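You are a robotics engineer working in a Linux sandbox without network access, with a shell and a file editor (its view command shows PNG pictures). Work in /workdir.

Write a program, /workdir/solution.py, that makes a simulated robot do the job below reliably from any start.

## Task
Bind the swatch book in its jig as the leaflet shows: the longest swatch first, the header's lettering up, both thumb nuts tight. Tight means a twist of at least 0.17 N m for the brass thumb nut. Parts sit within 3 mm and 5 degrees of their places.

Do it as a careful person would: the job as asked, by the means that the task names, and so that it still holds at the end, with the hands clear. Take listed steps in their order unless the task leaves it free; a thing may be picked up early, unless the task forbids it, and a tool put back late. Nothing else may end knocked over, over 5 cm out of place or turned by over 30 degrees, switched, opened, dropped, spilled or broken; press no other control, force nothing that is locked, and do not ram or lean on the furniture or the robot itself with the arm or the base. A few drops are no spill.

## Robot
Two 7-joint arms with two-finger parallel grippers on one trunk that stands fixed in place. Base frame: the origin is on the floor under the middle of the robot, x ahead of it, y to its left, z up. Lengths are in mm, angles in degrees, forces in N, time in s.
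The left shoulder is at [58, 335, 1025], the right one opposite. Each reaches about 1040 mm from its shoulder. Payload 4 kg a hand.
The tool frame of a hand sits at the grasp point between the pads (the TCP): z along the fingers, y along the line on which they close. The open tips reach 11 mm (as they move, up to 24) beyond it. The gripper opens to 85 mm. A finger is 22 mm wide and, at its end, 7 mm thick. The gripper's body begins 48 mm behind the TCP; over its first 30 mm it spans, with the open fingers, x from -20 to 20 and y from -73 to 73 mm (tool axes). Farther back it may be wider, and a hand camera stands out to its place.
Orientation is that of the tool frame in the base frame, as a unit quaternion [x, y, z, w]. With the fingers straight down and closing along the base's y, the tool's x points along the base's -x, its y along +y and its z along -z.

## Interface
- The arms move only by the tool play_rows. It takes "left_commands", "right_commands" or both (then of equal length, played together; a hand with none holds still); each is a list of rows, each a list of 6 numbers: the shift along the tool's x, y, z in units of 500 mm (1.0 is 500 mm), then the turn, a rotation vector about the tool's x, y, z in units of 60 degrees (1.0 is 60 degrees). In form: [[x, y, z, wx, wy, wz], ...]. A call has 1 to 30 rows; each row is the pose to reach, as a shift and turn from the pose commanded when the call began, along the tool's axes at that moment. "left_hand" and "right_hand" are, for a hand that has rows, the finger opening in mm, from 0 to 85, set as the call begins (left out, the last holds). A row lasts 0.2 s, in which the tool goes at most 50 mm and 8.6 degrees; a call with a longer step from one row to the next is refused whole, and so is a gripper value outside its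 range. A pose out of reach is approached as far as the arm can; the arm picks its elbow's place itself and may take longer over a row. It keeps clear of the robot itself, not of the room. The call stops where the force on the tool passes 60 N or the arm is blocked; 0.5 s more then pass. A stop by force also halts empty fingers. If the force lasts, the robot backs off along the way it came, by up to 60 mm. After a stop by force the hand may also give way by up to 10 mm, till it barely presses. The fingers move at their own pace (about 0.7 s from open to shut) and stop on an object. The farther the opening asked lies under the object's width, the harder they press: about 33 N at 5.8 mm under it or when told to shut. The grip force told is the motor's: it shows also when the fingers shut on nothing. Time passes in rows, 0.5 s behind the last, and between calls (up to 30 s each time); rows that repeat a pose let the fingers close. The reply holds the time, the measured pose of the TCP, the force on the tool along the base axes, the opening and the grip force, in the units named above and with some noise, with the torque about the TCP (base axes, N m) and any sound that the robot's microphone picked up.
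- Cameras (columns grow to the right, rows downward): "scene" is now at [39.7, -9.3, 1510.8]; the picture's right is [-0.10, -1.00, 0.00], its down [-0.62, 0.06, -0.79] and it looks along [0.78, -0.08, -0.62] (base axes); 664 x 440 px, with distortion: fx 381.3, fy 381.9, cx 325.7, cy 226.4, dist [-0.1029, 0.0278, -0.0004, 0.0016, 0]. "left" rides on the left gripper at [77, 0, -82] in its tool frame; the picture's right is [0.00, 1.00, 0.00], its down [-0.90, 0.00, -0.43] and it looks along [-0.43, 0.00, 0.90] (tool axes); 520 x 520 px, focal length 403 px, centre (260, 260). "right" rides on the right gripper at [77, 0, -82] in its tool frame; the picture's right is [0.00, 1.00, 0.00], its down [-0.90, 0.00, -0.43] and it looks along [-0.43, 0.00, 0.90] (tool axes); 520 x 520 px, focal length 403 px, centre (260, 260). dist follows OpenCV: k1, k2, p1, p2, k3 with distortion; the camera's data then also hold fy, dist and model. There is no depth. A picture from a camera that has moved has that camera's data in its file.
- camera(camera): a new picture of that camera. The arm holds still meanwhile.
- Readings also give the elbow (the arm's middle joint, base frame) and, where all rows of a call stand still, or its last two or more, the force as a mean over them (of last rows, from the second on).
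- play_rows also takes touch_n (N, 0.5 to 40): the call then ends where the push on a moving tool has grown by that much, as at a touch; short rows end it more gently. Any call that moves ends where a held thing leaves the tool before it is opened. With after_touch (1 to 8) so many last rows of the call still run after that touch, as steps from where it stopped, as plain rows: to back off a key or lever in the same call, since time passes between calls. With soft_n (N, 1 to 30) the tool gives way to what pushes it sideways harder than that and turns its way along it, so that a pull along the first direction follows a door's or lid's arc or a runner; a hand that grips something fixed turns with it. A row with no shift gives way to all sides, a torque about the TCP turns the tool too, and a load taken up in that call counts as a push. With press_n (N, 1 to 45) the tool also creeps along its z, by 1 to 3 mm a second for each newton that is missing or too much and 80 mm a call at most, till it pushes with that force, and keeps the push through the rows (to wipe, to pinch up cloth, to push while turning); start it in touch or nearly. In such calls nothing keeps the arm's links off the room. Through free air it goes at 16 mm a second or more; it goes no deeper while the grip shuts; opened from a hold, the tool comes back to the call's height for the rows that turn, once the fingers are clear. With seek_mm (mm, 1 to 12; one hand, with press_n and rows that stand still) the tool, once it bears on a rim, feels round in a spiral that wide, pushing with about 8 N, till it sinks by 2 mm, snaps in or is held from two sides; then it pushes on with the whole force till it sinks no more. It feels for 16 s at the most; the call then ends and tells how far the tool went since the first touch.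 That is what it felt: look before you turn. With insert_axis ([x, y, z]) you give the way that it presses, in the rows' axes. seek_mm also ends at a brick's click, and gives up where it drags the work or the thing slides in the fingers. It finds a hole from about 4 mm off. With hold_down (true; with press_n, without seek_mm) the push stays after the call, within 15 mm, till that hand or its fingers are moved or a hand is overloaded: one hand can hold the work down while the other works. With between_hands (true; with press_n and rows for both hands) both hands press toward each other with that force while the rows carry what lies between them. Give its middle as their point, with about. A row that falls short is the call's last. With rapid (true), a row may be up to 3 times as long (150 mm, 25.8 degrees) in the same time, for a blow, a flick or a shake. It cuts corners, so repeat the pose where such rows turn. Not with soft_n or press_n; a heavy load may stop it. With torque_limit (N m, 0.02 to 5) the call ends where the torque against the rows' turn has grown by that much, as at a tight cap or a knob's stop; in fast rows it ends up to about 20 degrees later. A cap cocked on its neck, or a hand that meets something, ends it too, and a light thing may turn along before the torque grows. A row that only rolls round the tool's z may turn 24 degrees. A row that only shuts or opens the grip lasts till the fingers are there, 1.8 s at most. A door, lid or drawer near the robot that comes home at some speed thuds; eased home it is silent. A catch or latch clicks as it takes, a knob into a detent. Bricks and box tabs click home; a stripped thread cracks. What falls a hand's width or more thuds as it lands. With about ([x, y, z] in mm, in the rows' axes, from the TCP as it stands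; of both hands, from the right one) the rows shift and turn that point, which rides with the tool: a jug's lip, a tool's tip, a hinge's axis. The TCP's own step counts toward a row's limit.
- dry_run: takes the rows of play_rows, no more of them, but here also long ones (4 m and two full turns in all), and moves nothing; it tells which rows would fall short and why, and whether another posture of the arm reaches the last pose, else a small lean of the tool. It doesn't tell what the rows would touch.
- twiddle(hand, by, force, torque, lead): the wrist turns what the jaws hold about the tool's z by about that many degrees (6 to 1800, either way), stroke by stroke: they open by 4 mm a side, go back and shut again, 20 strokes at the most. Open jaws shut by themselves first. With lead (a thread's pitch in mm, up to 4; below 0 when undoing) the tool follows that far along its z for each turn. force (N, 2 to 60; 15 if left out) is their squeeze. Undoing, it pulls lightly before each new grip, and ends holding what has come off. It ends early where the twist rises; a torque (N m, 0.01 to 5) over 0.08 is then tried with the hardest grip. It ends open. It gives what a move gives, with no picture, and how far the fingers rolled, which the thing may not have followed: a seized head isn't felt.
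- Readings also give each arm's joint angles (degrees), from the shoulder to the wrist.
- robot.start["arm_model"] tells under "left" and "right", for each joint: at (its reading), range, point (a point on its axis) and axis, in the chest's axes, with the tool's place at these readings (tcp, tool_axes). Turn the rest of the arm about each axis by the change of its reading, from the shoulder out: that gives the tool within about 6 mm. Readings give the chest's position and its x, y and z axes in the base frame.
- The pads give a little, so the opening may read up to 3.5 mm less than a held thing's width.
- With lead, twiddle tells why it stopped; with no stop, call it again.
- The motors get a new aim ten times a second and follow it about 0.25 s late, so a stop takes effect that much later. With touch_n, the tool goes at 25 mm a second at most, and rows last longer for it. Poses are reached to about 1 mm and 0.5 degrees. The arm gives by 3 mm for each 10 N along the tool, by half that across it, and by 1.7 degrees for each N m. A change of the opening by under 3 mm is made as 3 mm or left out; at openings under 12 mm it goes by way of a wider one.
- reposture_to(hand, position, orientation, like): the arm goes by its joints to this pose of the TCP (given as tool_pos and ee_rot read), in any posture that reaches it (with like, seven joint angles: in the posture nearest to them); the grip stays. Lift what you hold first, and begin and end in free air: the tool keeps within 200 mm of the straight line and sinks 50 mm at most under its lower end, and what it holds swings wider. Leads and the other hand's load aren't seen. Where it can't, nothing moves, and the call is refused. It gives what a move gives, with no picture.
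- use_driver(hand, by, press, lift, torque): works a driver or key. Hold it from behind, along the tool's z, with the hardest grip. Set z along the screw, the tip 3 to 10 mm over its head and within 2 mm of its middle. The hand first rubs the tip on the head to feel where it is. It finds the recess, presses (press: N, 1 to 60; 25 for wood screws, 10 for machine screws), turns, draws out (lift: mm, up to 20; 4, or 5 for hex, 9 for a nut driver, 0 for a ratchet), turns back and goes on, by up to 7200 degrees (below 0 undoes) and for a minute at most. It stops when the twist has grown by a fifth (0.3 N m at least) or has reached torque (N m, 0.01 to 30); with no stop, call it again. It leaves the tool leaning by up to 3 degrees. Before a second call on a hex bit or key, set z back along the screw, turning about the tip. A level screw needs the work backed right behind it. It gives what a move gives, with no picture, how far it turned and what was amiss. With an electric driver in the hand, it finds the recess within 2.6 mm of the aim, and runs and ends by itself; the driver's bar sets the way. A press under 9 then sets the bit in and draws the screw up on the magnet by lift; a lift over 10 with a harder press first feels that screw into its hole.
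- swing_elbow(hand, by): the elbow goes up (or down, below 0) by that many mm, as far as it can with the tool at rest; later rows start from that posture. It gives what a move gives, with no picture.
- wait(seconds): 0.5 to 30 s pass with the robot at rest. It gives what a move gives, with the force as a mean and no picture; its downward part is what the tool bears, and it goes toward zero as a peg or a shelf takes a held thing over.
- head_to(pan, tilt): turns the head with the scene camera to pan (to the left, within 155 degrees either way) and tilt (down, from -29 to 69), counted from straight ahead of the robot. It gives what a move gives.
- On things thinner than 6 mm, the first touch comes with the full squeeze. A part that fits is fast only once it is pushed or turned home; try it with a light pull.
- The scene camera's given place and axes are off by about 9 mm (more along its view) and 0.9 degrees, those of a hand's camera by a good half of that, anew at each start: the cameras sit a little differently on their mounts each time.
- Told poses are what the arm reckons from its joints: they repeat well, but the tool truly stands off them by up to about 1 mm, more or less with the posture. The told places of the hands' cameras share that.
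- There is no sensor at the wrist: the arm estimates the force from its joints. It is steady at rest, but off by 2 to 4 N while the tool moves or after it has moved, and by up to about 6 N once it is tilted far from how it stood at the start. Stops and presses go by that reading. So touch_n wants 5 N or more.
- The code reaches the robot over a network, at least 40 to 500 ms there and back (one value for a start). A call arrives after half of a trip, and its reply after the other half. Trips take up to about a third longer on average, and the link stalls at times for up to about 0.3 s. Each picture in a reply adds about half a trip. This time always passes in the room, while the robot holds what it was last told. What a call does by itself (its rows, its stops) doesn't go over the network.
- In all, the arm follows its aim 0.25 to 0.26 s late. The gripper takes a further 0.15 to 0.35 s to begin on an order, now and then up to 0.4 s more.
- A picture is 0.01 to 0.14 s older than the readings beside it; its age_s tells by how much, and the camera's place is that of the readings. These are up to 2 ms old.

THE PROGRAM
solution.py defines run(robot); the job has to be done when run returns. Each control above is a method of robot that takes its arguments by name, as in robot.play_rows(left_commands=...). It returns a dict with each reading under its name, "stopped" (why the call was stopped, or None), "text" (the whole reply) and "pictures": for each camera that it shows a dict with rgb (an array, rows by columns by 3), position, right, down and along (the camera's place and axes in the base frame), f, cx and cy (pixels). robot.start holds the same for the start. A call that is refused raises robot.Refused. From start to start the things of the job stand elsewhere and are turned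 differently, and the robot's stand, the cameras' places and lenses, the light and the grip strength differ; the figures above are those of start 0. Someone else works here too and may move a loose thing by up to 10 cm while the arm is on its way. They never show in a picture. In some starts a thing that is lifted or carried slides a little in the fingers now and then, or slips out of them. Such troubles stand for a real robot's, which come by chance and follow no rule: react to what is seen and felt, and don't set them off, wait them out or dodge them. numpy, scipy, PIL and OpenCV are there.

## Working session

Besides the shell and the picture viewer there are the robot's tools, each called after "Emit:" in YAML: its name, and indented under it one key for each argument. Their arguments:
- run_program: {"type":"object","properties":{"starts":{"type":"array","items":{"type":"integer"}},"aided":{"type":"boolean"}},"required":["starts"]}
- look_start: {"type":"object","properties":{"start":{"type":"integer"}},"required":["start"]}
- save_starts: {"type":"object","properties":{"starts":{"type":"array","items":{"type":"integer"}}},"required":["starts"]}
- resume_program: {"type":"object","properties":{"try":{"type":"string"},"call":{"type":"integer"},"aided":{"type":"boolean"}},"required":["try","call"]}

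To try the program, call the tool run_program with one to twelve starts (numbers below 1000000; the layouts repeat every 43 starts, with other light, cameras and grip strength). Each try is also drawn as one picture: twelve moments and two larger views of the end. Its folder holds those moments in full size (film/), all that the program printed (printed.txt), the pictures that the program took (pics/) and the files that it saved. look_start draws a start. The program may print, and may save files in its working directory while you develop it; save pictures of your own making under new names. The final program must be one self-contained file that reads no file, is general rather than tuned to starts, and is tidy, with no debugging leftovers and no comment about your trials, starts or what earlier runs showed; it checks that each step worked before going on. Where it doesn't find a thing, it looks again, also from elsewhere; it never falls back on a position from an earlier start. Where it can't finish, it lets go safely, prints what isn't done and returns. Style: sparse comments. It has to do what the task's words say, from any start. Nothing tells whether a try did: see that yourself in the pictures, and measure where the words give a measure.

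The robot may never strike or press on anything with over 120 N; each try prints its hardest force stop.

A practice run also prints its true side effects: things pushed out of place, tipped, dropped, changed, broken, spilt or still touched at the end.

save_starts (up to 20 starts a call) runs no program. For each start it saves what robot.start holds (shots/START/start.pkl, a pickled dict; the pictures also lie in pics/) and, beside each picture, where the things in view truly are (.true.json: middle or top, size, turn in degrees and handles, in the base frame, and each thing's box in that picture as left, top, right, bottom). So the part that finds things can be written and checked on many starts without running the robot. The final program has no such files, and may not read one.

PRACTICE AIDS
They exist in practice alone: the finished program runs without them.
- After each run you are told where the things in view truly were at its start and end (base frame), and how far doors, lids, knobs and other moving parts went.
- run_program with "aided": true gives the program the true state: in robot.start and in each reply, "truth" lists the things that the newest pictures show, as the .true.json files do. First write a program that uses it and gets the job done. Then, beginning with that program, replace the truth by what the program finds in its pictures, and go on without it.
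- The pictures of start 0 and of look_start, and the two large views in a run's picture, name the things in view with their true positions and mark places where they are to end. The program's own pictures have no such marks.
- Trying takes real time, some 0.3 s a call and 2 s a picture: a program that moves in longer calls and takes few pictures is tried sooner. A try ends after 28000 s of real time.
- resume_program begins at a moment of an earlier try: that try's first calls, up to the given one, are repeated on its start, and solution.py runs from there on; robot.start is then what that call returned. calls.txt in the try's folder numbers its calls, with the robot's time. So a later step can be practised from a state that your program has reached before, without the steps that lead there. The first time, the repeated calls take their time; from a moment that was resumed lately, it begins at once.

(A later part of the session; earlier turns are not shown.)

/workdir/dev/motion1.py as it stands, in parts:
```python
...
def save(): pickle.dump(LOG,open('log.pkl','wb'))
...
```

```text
truly, at the end (base frame, mm): blue linen swatch middle [650.0, 195.0, 763.0], turned 180.0 degrees; cream linen swatch middle [650.0, -265.0, 763.0], turned 180.0 degrees; red linen swatch middle [650.0, 105.0, 763.0], turned 180.0 degrees; yellow linen swatch middle [650.0, -355.0, 763.0], turned 180.0 degrees; walnut header middle [570.0, -30.0, 764.0], turned -90.0 degrees; brass thumb nut middle [535.0, 121.0, 759.0], turned -32.0 degrees; brass thumb nut middle [744.0, -333.0, 759.0], turned -142.0 degrees
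 -0.2] [-0.06  0.12 -0.01] F [0.5, -1.1, 1.0] M [0.26, -0.16, -0.02] w 20.3 g 0.0 q [53, 60, 12, 52, 9, 75, -109]
 t 27.7 p [552.5, -30.0, 852.2] e [ 0.1 -0.   0.3] [-0.06  0.06  0.06] F [-0.3, -0.1, -0.6] M [0.12, -0.13, -0.06] w 85.3 g 0.1 q [30, 51, -13, 64, 11, 66, -43]
 t 31.3 p [648.4, 28.8, 844.1] e [0.1 0.  0.4] [ 0.08 -0.15 -0.04] F [-0.2, -0.2, -0.8] M [-0.02, -0.24, 0.17] w 85.3 g 0.2 q [5, 47, -29, 90, 26, 20, 3]
 t 34.4 p [508.7, 133.1, 820.4] e [-0.1  0.3  0.3] [-0.1  -0.11  0.02] F [-0.4, 0.3, 0.2] M [-0.06, -0.25, 0.06] w 85.3 g 0.2 q [18, 32, -8, 117, 22, 11, -20]
 t 37.1 p [535.1, 125.1, 830.0] e [ 0.3  0.2 -0.2] [ 0.07  0.17 -0.04] F [-1.1, -0.2, -0.3] M [0.27, -0.39, 0.04] w 85.3 g 0.2 q [2, 48, -38, 88, 33, 56, 35]
 t 41.5 p [531.6, 118.0, 830.9] e [-0.2 -0.4  0.2] [ 0.07 -0.04  0.06] F [-0.1, 0.5, 0.0] M [0.03, -0.14, 0.02] w 85.3 g 0.0 q [20, 41, -6, 89, 5, 50, -65]
 t 48.1 p [597.8, -369.2, 943.6] e [ 0.2  0.4 -0.8] [-0.02  0.02  0.11] F [-1.2, 0.2, 0.3] M [0.09, -0.16, -0.12] w 85.3 g 0.2 q [-25, 25, -27, 104, 20, 30, -12]
 t 50.2 p [597.6, -175.0, 943.9] e [ 0.1  0.  -0.6] [-0.01  0.02  0.06] F [-2.0, -0.5, 1.9] M [0.21, -0.17, -0.16] w 85.3 g 0.1 q [9, 26, -17, 100, 30, 35, -44]
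 t 52.2 p [630.0, -265.8, 823.6] e [-0.  -0.4  0.1] [ 0.08  0.02 -0.1 ] F [-1.5, -1.4, 0.3] M [0.15, -0.23, -0.09] w 85.3 g 0.1 q [2, 38, -8, 106, 37, 14, -42]
 t 55.1 p [658.6, -219.6, 822.6] e [-0.1  0.  -0.4] [-0.12 -0.04 -0.12] F [-0.7, 0.0, 0.3] M [0.2, 0.06, 0.12] w 50.4 g 0.0 q [30, 53, 15, 73, 16, 55, -96]
 t 59.5 p [657.6, -303.9, 827.7] e [-0.  -0.1  0. ] [ 0.1   0.08 -0.  ] F [-1.1, 0.3, 0.8] M [-0.06, -0.14, -0.12] w 20.3 g 0.1 q [-34, 59, -54, 81, 35, 49, 40]
 t 62.2 p [662.5, -264.3, 848.5] e [ 0.1  0.3 -0.1] [0.   0.   0.06] F [-0.5, -0.1, 0.7] M [0.12, -0.18, 0.04] w 85.3 g 0.1 q [-7, 54, -29, 65, 25, 67, -22]
 t 66.0 p [648.5, -34.4, 842.9] e [ 0.1  0.2 -0.2] [-0.01 -0.    0.03] F [-1.8, -1.6, 1.1] M [0.33, -0.34, -0.12] w 85.3 g 0.1 q [-1, 50, -38, 90, 43, 23, -10]
 t 69.6 p [715.7, -333.3, 820.1] e [ 0.1 -0.2  0.1] [-0.02 -0.08 -0.11] F [-1.5, 0.3, 1.1] M [0.04, -0.12, -0.04] w 85.3 g 0.1 q [-14, 50, -24, 82, 34, 34, -25]
 t 72.3 p [742.5, -329.0, 829.7] e [ 0.2  0.3 -0.4] [-0.02  0.08  0.08] F [-0.6, -0.4, 0.7] M [0.16, -0.19, -0.03] w 85.3 g 0.1 q [-4, 64, -14, 39, 13, 77, -65]
 t 76.5 p [742.0, -336.7, 830.6] e [-0.  -0.2  0.1] [-0.12 -0.14  0.05] F [-1.4, 0.0, 2.1] M [0.03, -0.26, 0.03] w 85.3 g 0.0 q [-10, 67, -34, 40, 32, 79, 48]

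start 15: the program ran to its end; ended at 79 s after 51 calls; force stops 0; side effects: none; picture: runs/007_start15/film.png
truly, at the start (base frame, mm): blue linen swatch middle [700.0, 195.0, 763.0], turned 180.0 degrees; cream linen swatch middle [700.0, -265.0, 763.0], turned 180.0 degrees; red linen swatch middle [700.0, 105.0, 763.0], turned 180.0 degrees; yellow linen swatch middle [700.0, -355.0, 763.0], turned 180.0 degrees; walnut header middle [620.0, -30.0, 764.0], turned -90.0 degrees; brass thumb nut middle [589.0, 44.0, 759.0], turned 102.0 degrees; brass thumb nut middle [561.0, -69.0, 759.0], turned 116.0 degrees; binding jig middle [700.0, -80.0, 750.0], turned -90.0 degrees; swatch book back middle [730.0, -80.0, 778.0], turned -90.0 degrees
truly, at the end (base frame, mm): blue linen swatch middle [700.0, 195.0, 763.0], turned 180.0 degrees; cream linen swatch middle [700.0, -265.0, 763.0], turned 180.0 degrees; red linen swatch middle [700.0, 105.0, 763.0], turned 180.0 degrees; yellow linen swatch middle [700.0, -355.0, 763.0], turned 180.0 degrees; walnut header middle [620.0, -30.0, 764.0], turned -90.0 degrees; brass thumb nut middle [589.0, 44.0, 759.0], turned 102.0 degrees; brass thumb nut middle [561.0, -69.0, 759.0], turned 116.0 degrees; yellow air stapler magazine slide middle [365.0, 818.0, 762.0], slid to 0.0 (shut 0.0, open 110.0)
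truly, parts that move: yellow air stapler magazine slide slides from 0 (shut) to 110 (open) mm: 0 at the start, 0 to 0 on the way, 0 at the end
8, 29, 30, 20]
 t 25.1 p [596.6, -68.6, 829.6] e [-0.5  0.1 -0.5] [0.12 0.16 0.01] F [-0.6, -0.6, 0.4] M [0.23, 0.11, 0.07] w 20.4 g 0.1 q [51, 66, 19, 38, 2, 81, -102]
 t 27.7 p [602.0, -29.5, 851.7] e [-0.2  0.2  0. ] [-0.06 -0.17  0.  ] F [0.3, -0.2, 3.5] M [0.0, 0.1, 0.21] w 85.2 g 0.0 q [32, 56, -3, 52, 3, 72, -35]
 t 31.0 p [698.9, 28.2, 843.2] e [ 0.3 -0.3 -0. ] [ 0.11 -0.04  0.  ] F [0.6, -2.4, 0.0] M [0.26, 0.09, 0.05] w 85.2 g 0.0 q [8, 51, -23, 79, 12, 26, 17]
 t 33.5 p [564.1, 58.3, 821.1] e [0.1 0.4 0.6] [-0.1  -0.08 -0.04] F [-1.7, -1.5, 0.2] M [0.2, -0.26, 0.37] w 85.2 g 0.0 q [24, 39, -6, 101, 10, 20, -8]
 t 36.0 p [588.8, 47.9, 830.3] e [-0.   0.  -0.1] [ 0.08  0.08 -0.07] F [-1.2, -0.8, -0.3] M [0.17, 0.04, 0.1] w 85.2 g 0.1 q [16, 54, -26, 68, 23, 64, 46]
 t 40.1 p [585.9, 41.7, 830.4] e [ 0.1 -0.2 -0. ] [0.  0.  0.1] F [0.1, -0.6, 1.9] M [0.01, 0.2, 0.08] w 85.2 g 0.1 q [30, 50, 2, 68, -2, 61, -59]
 t 44.6 p [538.5, -51.1, 820.3] e [-0.1  0.1  0.2] [-0.16 -0.02 -0.09] F [1.8, -0.7, 1.5] M [0.19, 0.37, -0.02] w 85.2 g 0.1 q [31, 44, -12, 93, 19, 25, -15]
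 t 47.1 p [561.7, -65.5, 830.4] e [ 0.1 -0.1 -0. ] [ 0.09  0.07 -0.11] F [0.5, -0.4, 1.4] M [0.08, -0.07, 0.17] w 85.2 g 0.0 q [26, 60, -32, 55, 28, 71, 46]
 t 51.2 p [557.3, -70.1, 830.4] e [-0.1  0.1 -0. ] [-0.11 -0.02  0.05] F [1.4, 0.3, 0.5] M [0.11, 0.28, 0.12] w 85.2 g 0.1 q [36, 56, -8, 57, 7, 67, -64]
 t 58.9 p [647.8, -369.5, 944.6] e [ 0.2  0.2 -0.3] [-0.06  0.02 -0.01] F [-1.0, -2.6, 1.3] M [0.47, 0.21, 0.24] w 85.2 g 0.0 q [-14, 29, -14, 95, 10, 32, -4]
 t 60.9 p [647.4, -174.4, 944.2] e [-0.   0.3 -0.5] [-0.06  0.09 -0.01] F [-0.5, -3.3, 0.4] M [0.51, 0.0, 0.35] w 85.2 g 0.1 q [16, 31, -4, 90, 17, 37, -31]
 t 62.6 p [680.3, -265.3, 823.1] e [ 0.1 -0.2 -0.2] [-0.04  0.09 -0.07] F [-0.4, -1.1, -1.2] M [0.17, 0.1, 0.17] w 85.2 g 0.1 q [5, 42, -4, 95, 18, 18, -23]
 t 65.3 p [708.2, -219.5, 823.0] e [-0.3  0.1 -0.2] [0.02 0.04 0.12] F [-1.8, -0.4, 0.3] M [0.12, -0.09, 0.17] w 50.3 g 0.0 q [32, 60, 27, 60, 2, 60, -84]
 t 69.5 p [708.0, -304.9, 828.3] e [ 0.2 -0.6  0.3] [ 0.17 -0.14 -0.08] F [0.0, -1.0, -0.2] M [0.18, 0.24, 0.02] w 20.4 g 0.0 q [-25, 59, -41, 69, 21, 51, 52]
 t 72.0 p [711.7, -264.7, 848.2] e [-0.3  0.2 -0.2] [-0.11 -0.06  0.06] F [-1.2, -0.4, -0.5] M [0.1, 0.15, 0.03] w 85.2 g 0.0 q [0, 59, -16, 50, 15, 73, -13]
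 t 75.3 p [698.8, -34.4, 843.9] e [0.3 0.2 0.3] [-0.02 -0.05 -0.12] F [-0.9, -3.1, -0.1] M [0.37, 0.06, -0.01] w 85.2 g 0.1 q [3, 52, -31, 79, 25, 26, 8]

start 6: the program ran to its end; ended at 87 s after 51 calls; force stops 0; side effects: none; picture: runs/007_start6/film.png
truly, at the start (base frame, mm): blue linen swatch middle [650.0, 295.0, 763.0], turned -180.0 degrees; cream linen swatch middle [650.0, -165.0, 763.0], turned -180.0 degrees; red linen swatch middle [650.0, 205.0, 763.0], turned -180.0 degrees; yellow linen swatch middle [650.0, -255.0, 763.0], turned -180.0 degrees; walnut header middle [570.0, 70.0, 764.0], turned -90.0 degrees; brass thumb nut middle [524.0, -188.0, 759.0], turned -33.0 degrees; brass thumb nut middle [547.0, -235.0, 759.0], turned 32.0 degrees; binding jig middle [650.0, 20.0, 750.0], turned -90.0 degrees; swatch book back middle [680.0, 20.0, 778.0], turned -90.0 degrees
truly, at the end (base frame, mm): blue linen swatch middle [650.0, 295.0, 763.0], turned -180.0 degrees; cream linen swatch middle [650.0, -165.0, 763.0], turned -180.0 degrees; red linen swatch middle [650.0, 205.0, 763.0], turned -180.0 degrees; yellow linen swatch middle [650.0, -255.0, 763.0], turned -180.0 degrees; walnut header middle [570.0, 70.0, 764.0], turned -90.0 degrees; brass thumb nut middle [524.0, -188.0, 759.0], turned -33.0 degrees; brass thumb nut middle [547.0, -235.0, 759.0], turned 32.0 degrees
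2, 24, 24]
 t 26.3 p [547.7, 30.4, 830.1] e [ 0.  -0.4 -0.3] [0.05 0.04 0.07] F [0.4, 0.8, -0.5] M [-0.14, 0.0, -0.01] w 20.5 g 0.0 q [58, 53, 31, 74, -5, 60, -94]
 t 29.2 p [552.8, 70.3, 851.1] e [ 0.2  0.1 -0.3] [ 0.   -0.   -0.11] F [0.5, -0.3, -0.5] M [0.05, 0.09, -0.02] w 85.1 g 0.0 q [30, 44, 4, 79, -3, 58, -25]
 t 33.0 p [648.0, 129.5, 843.1] e [-0.1  0.4 -0.1] [-0.07  0.04  0.08] F [-0.5, -0.4, -1.0] M [0.02, -0.17, 0.01] w 85.1 g 0.0 q [-6, 44, -26, 96, 4, 18, 32]
 t 39.6 p [598.3, -270.0, 945.4] e [0.4 0.  0.1] [-0.08 -0.15  0.1 ] F [0.3, 0.7, 0.7] M [-0.05, 0.0, 0.06] w 85.1 g 0.0 q [8, 22, 0, 105, 8, 28, -14]
 t 41.9 p [596.7, -74.4, 944.3] e [-0.4  0.3 -0.4] [-0.02 -0.04  0.11] F [1.7, 1.9, 1.4] M [-0.21, 0.18, -0.08] w 85.1 g 0.1 q [37, 30, 7, 92, 15, 38, -41]
 t 44.7 p [630.2, -164.2, 823.9] e [0.1 0.4 0.2] [-0.02 -0.09  0.11] F [0.0, 1.3, 0.7] M [-0.02, 0.05, -0.1] w 85.1 g 0.1 q [25, 40, 7, 101, 15, 16, -34]
 t 47.8 p [659.2, -119.0, 823.5] e [0.2 0.3 0. ] [ 0.09 -0.08  0.07] F [0.2, 0.8, 1.3] M [-0.03, -0.1, 0.02] w 50.5 g 0.1 q [44, 60, 31, 61, -2, 64, -91]
 t 52.2 p [657.6, -204.9, 827.7] e [-0.  -0.6  0. ] [ 0.14 -0.09 -0.08] F [0.5, 1.3, 0.9] M [-0.23, -0.01, 0.1] w 20.5 g 0.1 q [-17, 52, -38, 83, 20, 41, 40]
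 t 55.1 p [662.2, -164.7, 848.1] e [-0.1  0.1 -0.3] [-0.17  0.23 -0.06] F [-0.8, 0.8, 1.8] M [0.04, -0.16, 0.0] w 85.1 g 0.1 q [10, 54, -13, 59, 11, 69, -22]
 t 59.0 p [648.5, 65.4, 843.4] e [0.1 0.1 0.1] [-0.04 -0.07  0.01] F [-0.7, 0.6, 1.6] M [-0.11, -0.09, 0.1] w 85.1 g 0.0 q [19, 50, -22, 80, 23, 24, -3]
 t 62.5 p [496.9, -196.3, 819.6] e [ 0.1  0.  -0.1] [ 0.07 -0.    0.03] F [2.1, 1.5, 0.8] M [-0.1, 0.24, 0.02] w 85.1 g 0.1 q [13, 30, -5, 123, 19, 7, -18]
 t 65.4 p [522.0, -185.0, 830.2] e [ 0.4  0.2 -0.1] [ 0.04  0.11 -0.04] F [-0.1, 0.7, 1.0] M [-0.14, -0.01, 0.02] w 85.1 g 0.0 q [21, 38, 5, 96, -5, 46, -56]
 t 69.8 p [523.1, -190.9, 829.9] e [-0.   0.4 -0.3] [-0.04  0.04 -0.04] F [-0.7, 0.3, 0.1] M [0.03, -0.09, -0.03] w 85.1 g 0.1 q [0, 41, -26, 95, 23, 49, 41]
 t 74.7 p [518.8, -240.7, 819.7] e [-0.1 -0.1 -0.1] [ 0.07 -0.    0.03] F [0.3, 0.6, 2.3] M [-0.15, 0.04, 0.09] w 85.1 g 0.1 q [9, 30, -2, 121, 6, 8, -6]
 t 77.6 p [544.4, -232.1, 829.8] e [-0.   0.  -0.3] [-0.05  0.02 -0.03] F [-0.1, 2.1, 2.1] M [-0.26, -0.13, 0.08] w 85.1 g 0.1 q [22, 39, 18, 94, -15, 48, -48]
 t 82.0 p [545.3, -238.3, 830.5] e [-0.2  0.2  0. ] [0.09 0.07 0.08] F [0.7, 3.0, 0.4] M [-0.44, 0.05, 0.0] w 85.1 g 0.1 q [1, 40, -16, 93, 13, 48, 50]
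```

```bash
cd /workdir; ls runs; grep -h '>' runs/*_start{3,7,11,16,18,19,0,5,12,15,6}/printed.txt | cut -c1-200 | head -30
```

```text
002_start4
003_start4
004_start4
005_start1
006_start8
007_start0
007_start1
007_start11
007_start12
007_start15
007_start16
007_start18
007_start19
007_start3
007_start5
007_start6
007_start7
```

```bash
cd /workdir; cat > dev/data.py <<'EOF'
import pickle, glob, numpy as np, json
def load(run):
    L=pickle.load(open(f'/workdir/runs/{run}/log.pkl','rb'))
    out=[]
    for tag,h,r,last in L:
        T=r.get('truth'); T=T['things'] if isinstance(T,dict) else T
        out.append(dict(tag=tag,hand=h,pic=r['pictures'][h],truth=T,last=last))
    return out
STARTS=[3,7,11,16,18,19,0,5,12,1,15,6]
EOF
python3 - <<'EOF'
import sys; sys.path.insert(0,'/workdir/dev')
from data import *
from PIL import Image
W=Image.new('RGB',(330*6,330*4)); j=0
for s,ks in ((3,[0]),(7,[1]),(11,[1]),(16,[0,1]),(18,[0,1]),(19,[1])):
    D=[d for d in load(f'007_start{s}') if d['tag']=='nut']
    for k in ks:
        for d in D[3*k:3*k+3]:
            W.paste(Image.fromarray(d['pic']['rgb'][205:315,205:315]).resize((330,330),Image.BICUBIC),(330*(j%6),330*(j//6))); j+=1
W.save('/workdir/pics/a.png')
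W=Image.new('RGB',(400*5,400*3))
for i,s in enumerate((16,1,19)):
    D=load(f'007_start{s}')
    W.paste(Image.fromarray(D[0]['pic']['rgb']).crop((110,0,550,440)).resize((400,400)),(0,400*i))
    S=[d for d in D if d['tag']=='survey']
    for j,k in enumerate((0,1,3,2)): W.paste(Image.fromarray(S[k]['pic']['rgb']).resize((400,400),Image.LANCZOS),(400*(j+1),400*i))
W.save('/workdir/pics/b.png')
EOF
```

```text
(no output)
```

View /workdir/pics/a.png

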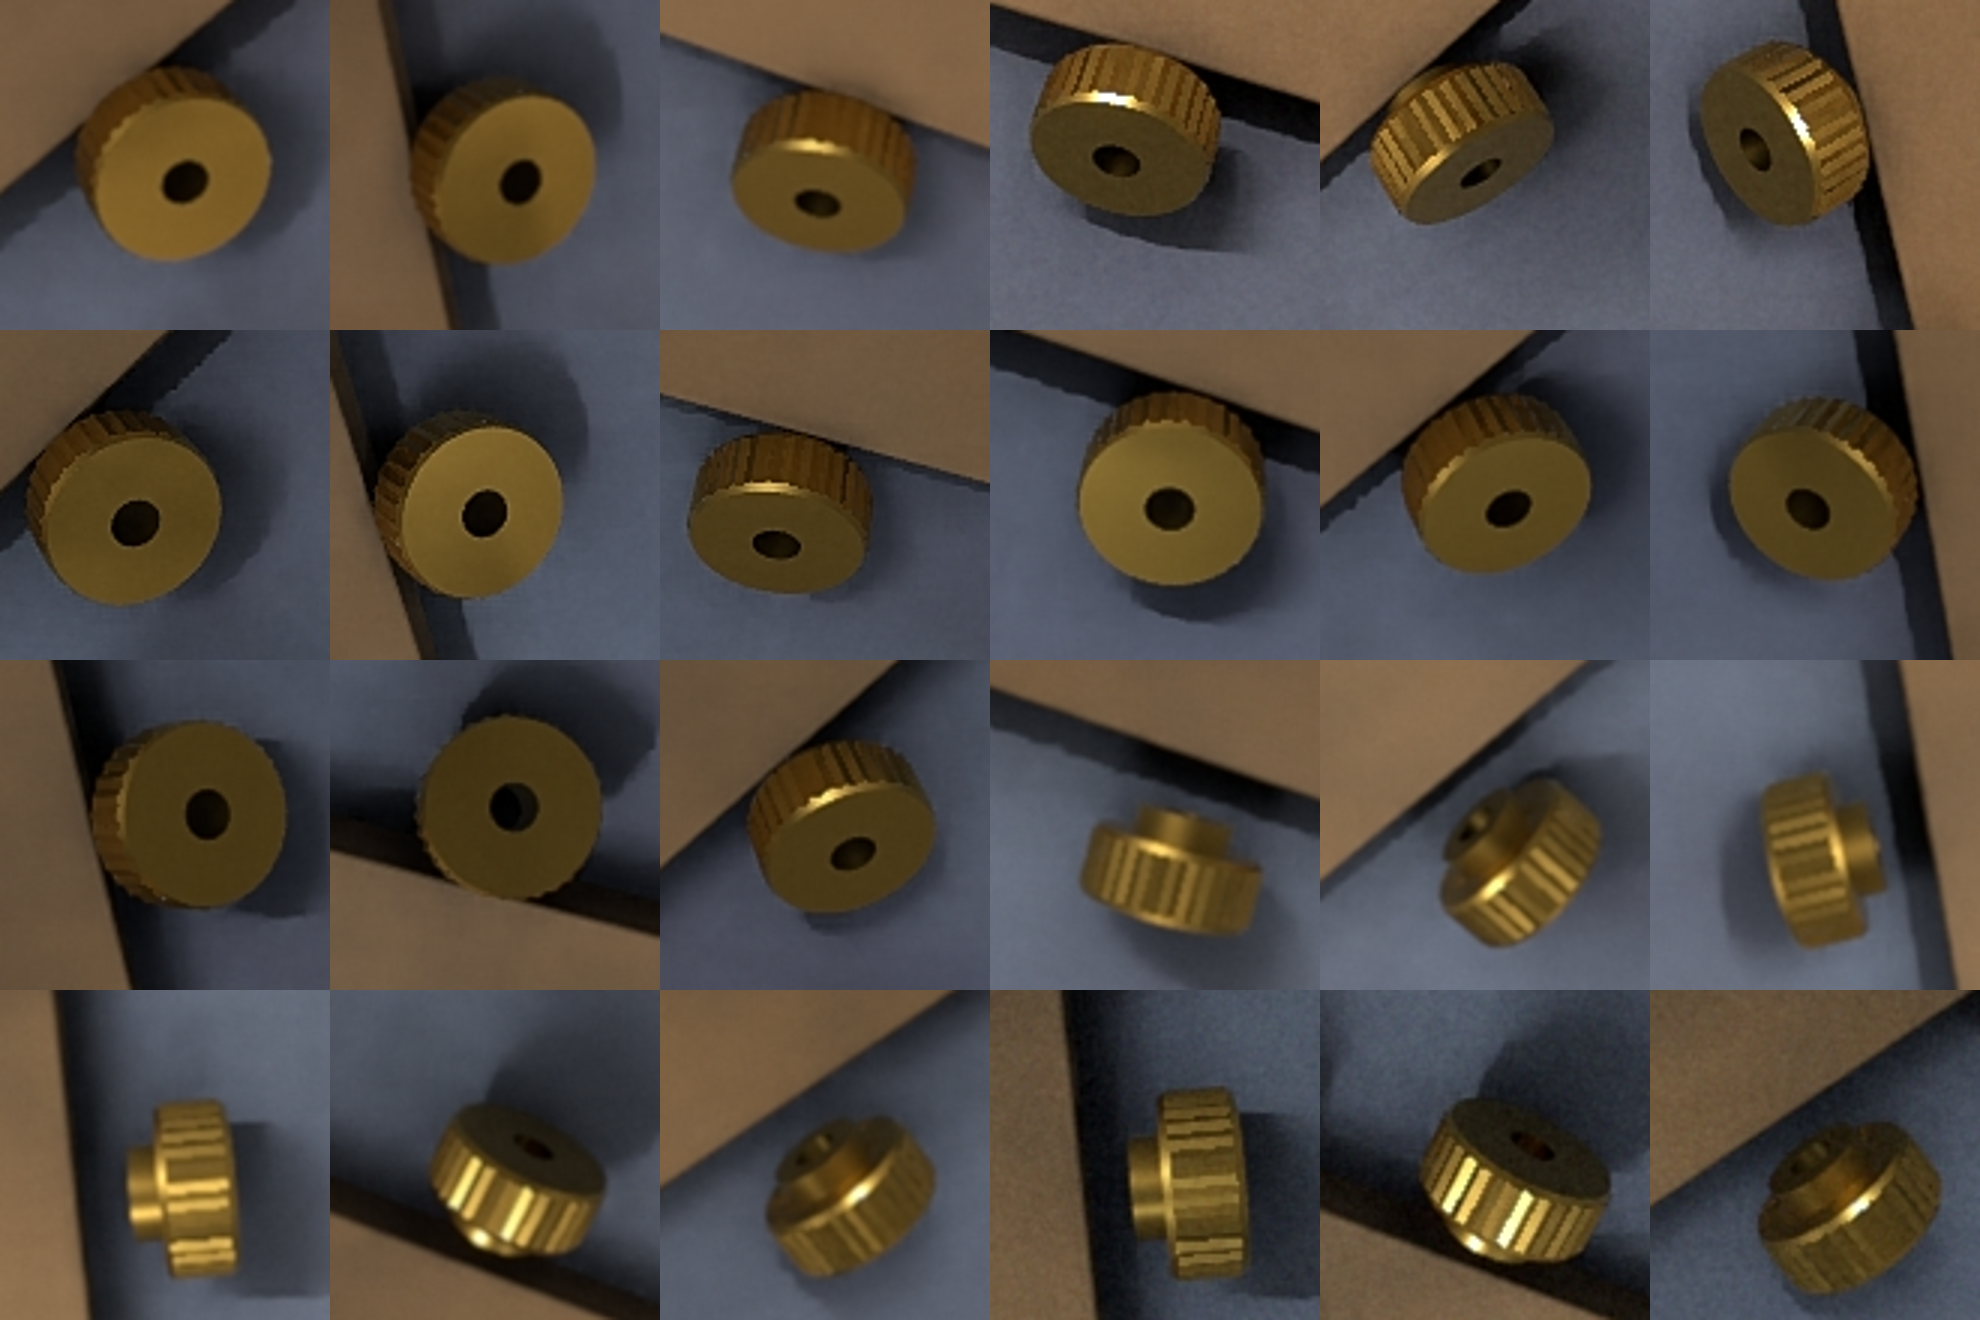

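View /workdir/pics/b.png

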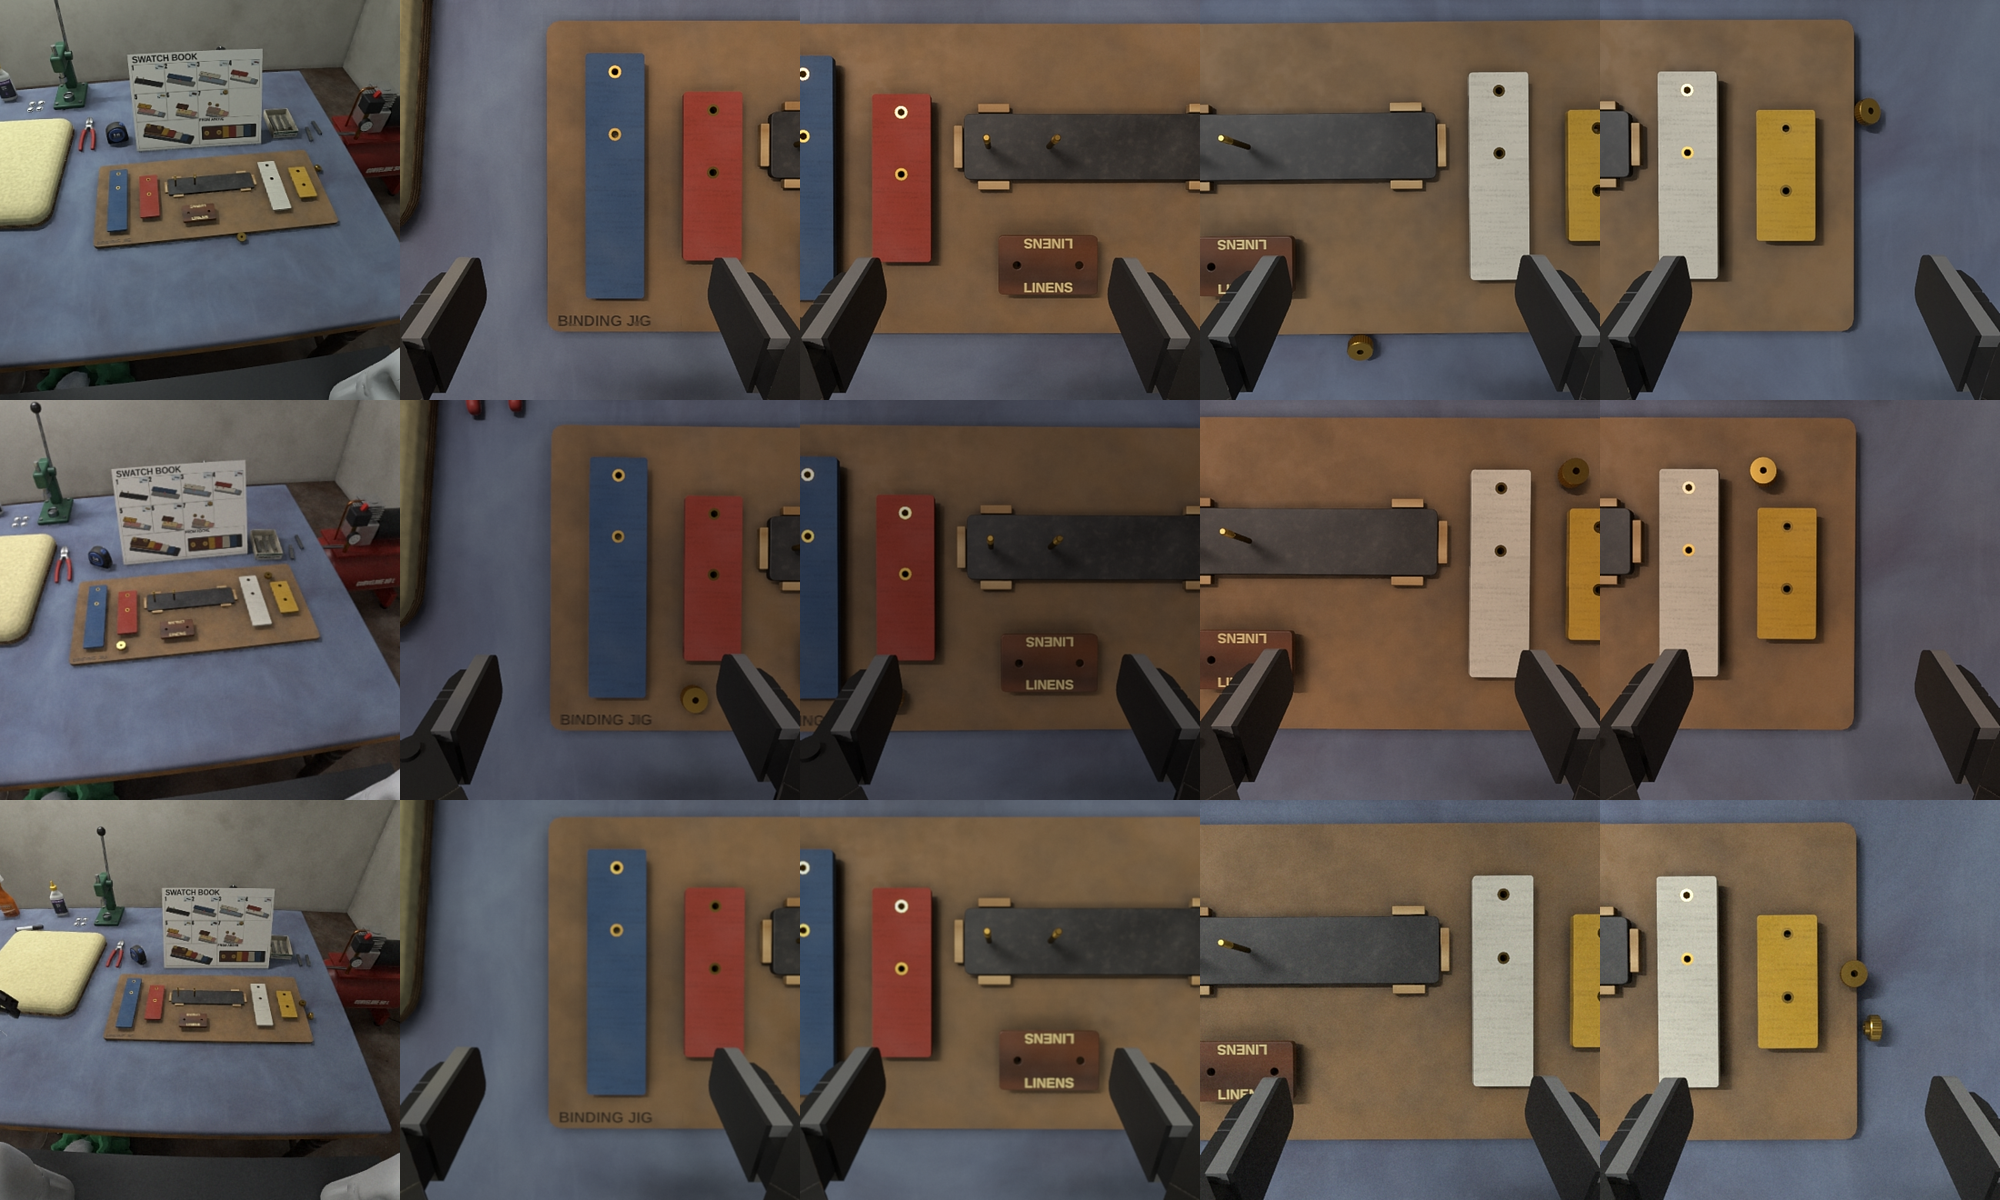

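```bash
cd /workdir; python3 - <<'EOF'
import sys; sys.path.insert(0,'/workdir/dev')
from data import *
from PIL import Image
from scipy.spatial.transform import Rotation as Rot
Ms=[];ts=[]
for s in STARTS:
    for d in load(f'007_start{s}'):
        if d['last'] is None: continue
        h=d['hand']; p=d['pic']; R=Rot.from_quat(d['last'][h+'_ee_rot']).as_matrix()
        Ms.append(R.T@np.array([p['right'],p['down'],p['along']]).T); ts.append(R.T@(p['position']-np.array(d['last'][h+'_tool_pos'])))
print(np.mean(Ms,0).round(4),np.std(Ms,0).max(),np.mean(ts,0),np.std(ts,0))
W=Image.new('RGB',(240*8,240*4)); j=0
for s in (3,7,16,18,19,1,12,6):
    for d in load(f'007_start{s}'):
        if d['tag']!='posts': continue
        p=d['pic']; Rc=np.array([p['right'],p['down'],p['along']])
        B=np.array([t for t in d['truth'] if t['name'].startswith('walnut')][0]['centre'])+[110,-50,0]
        for y in (106,49):
            c=Rc@(np.array([B[0],B[1]+y,802])-p['position']); u=(260+403.3*c[:2]/c[2]).round().astype(int)
            W.paste(Image.fromarray(p['rgb']).crop((u[0]-30,u[1]-30,u[0]+30,u[1]+30)).resize((240,240),Image.BICUBIC),(240*(j%8),240*(j//8))); j+=1
W.save('/workdir/pics/a.png')
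W=Image.new('RGB',(640*3,440*2)); j=0
for s in (16,19):
    D=[d for d in load(f'007_start{s}') if d['tag']=='cal']
    for d in D[:3]:
        W.paste(Image.fromarray(d['pic']['rgb']).crop((0,300,320,520)).point(lambda v:255*(v/255)**.7).resize((640,440),Image.BICUBIC),(640*(j%3),440*(j//3))); j+=1
W.save('/workdir/pics/b.png')
EOF
```

```text
[[-3.000e-04 -9.027e-01 -4.303e-01]
 [ 1.000e+00 -3.000e-04 -1.000e-04]
 [-0.000e+00 -4.303e-01  9.027e-01]] 0.0013453644990372845 [ 7.71252416e+01 -1.82338333e-02 -8.16462400e+01] [0.73114002 0.54399988 0.38261324]
```

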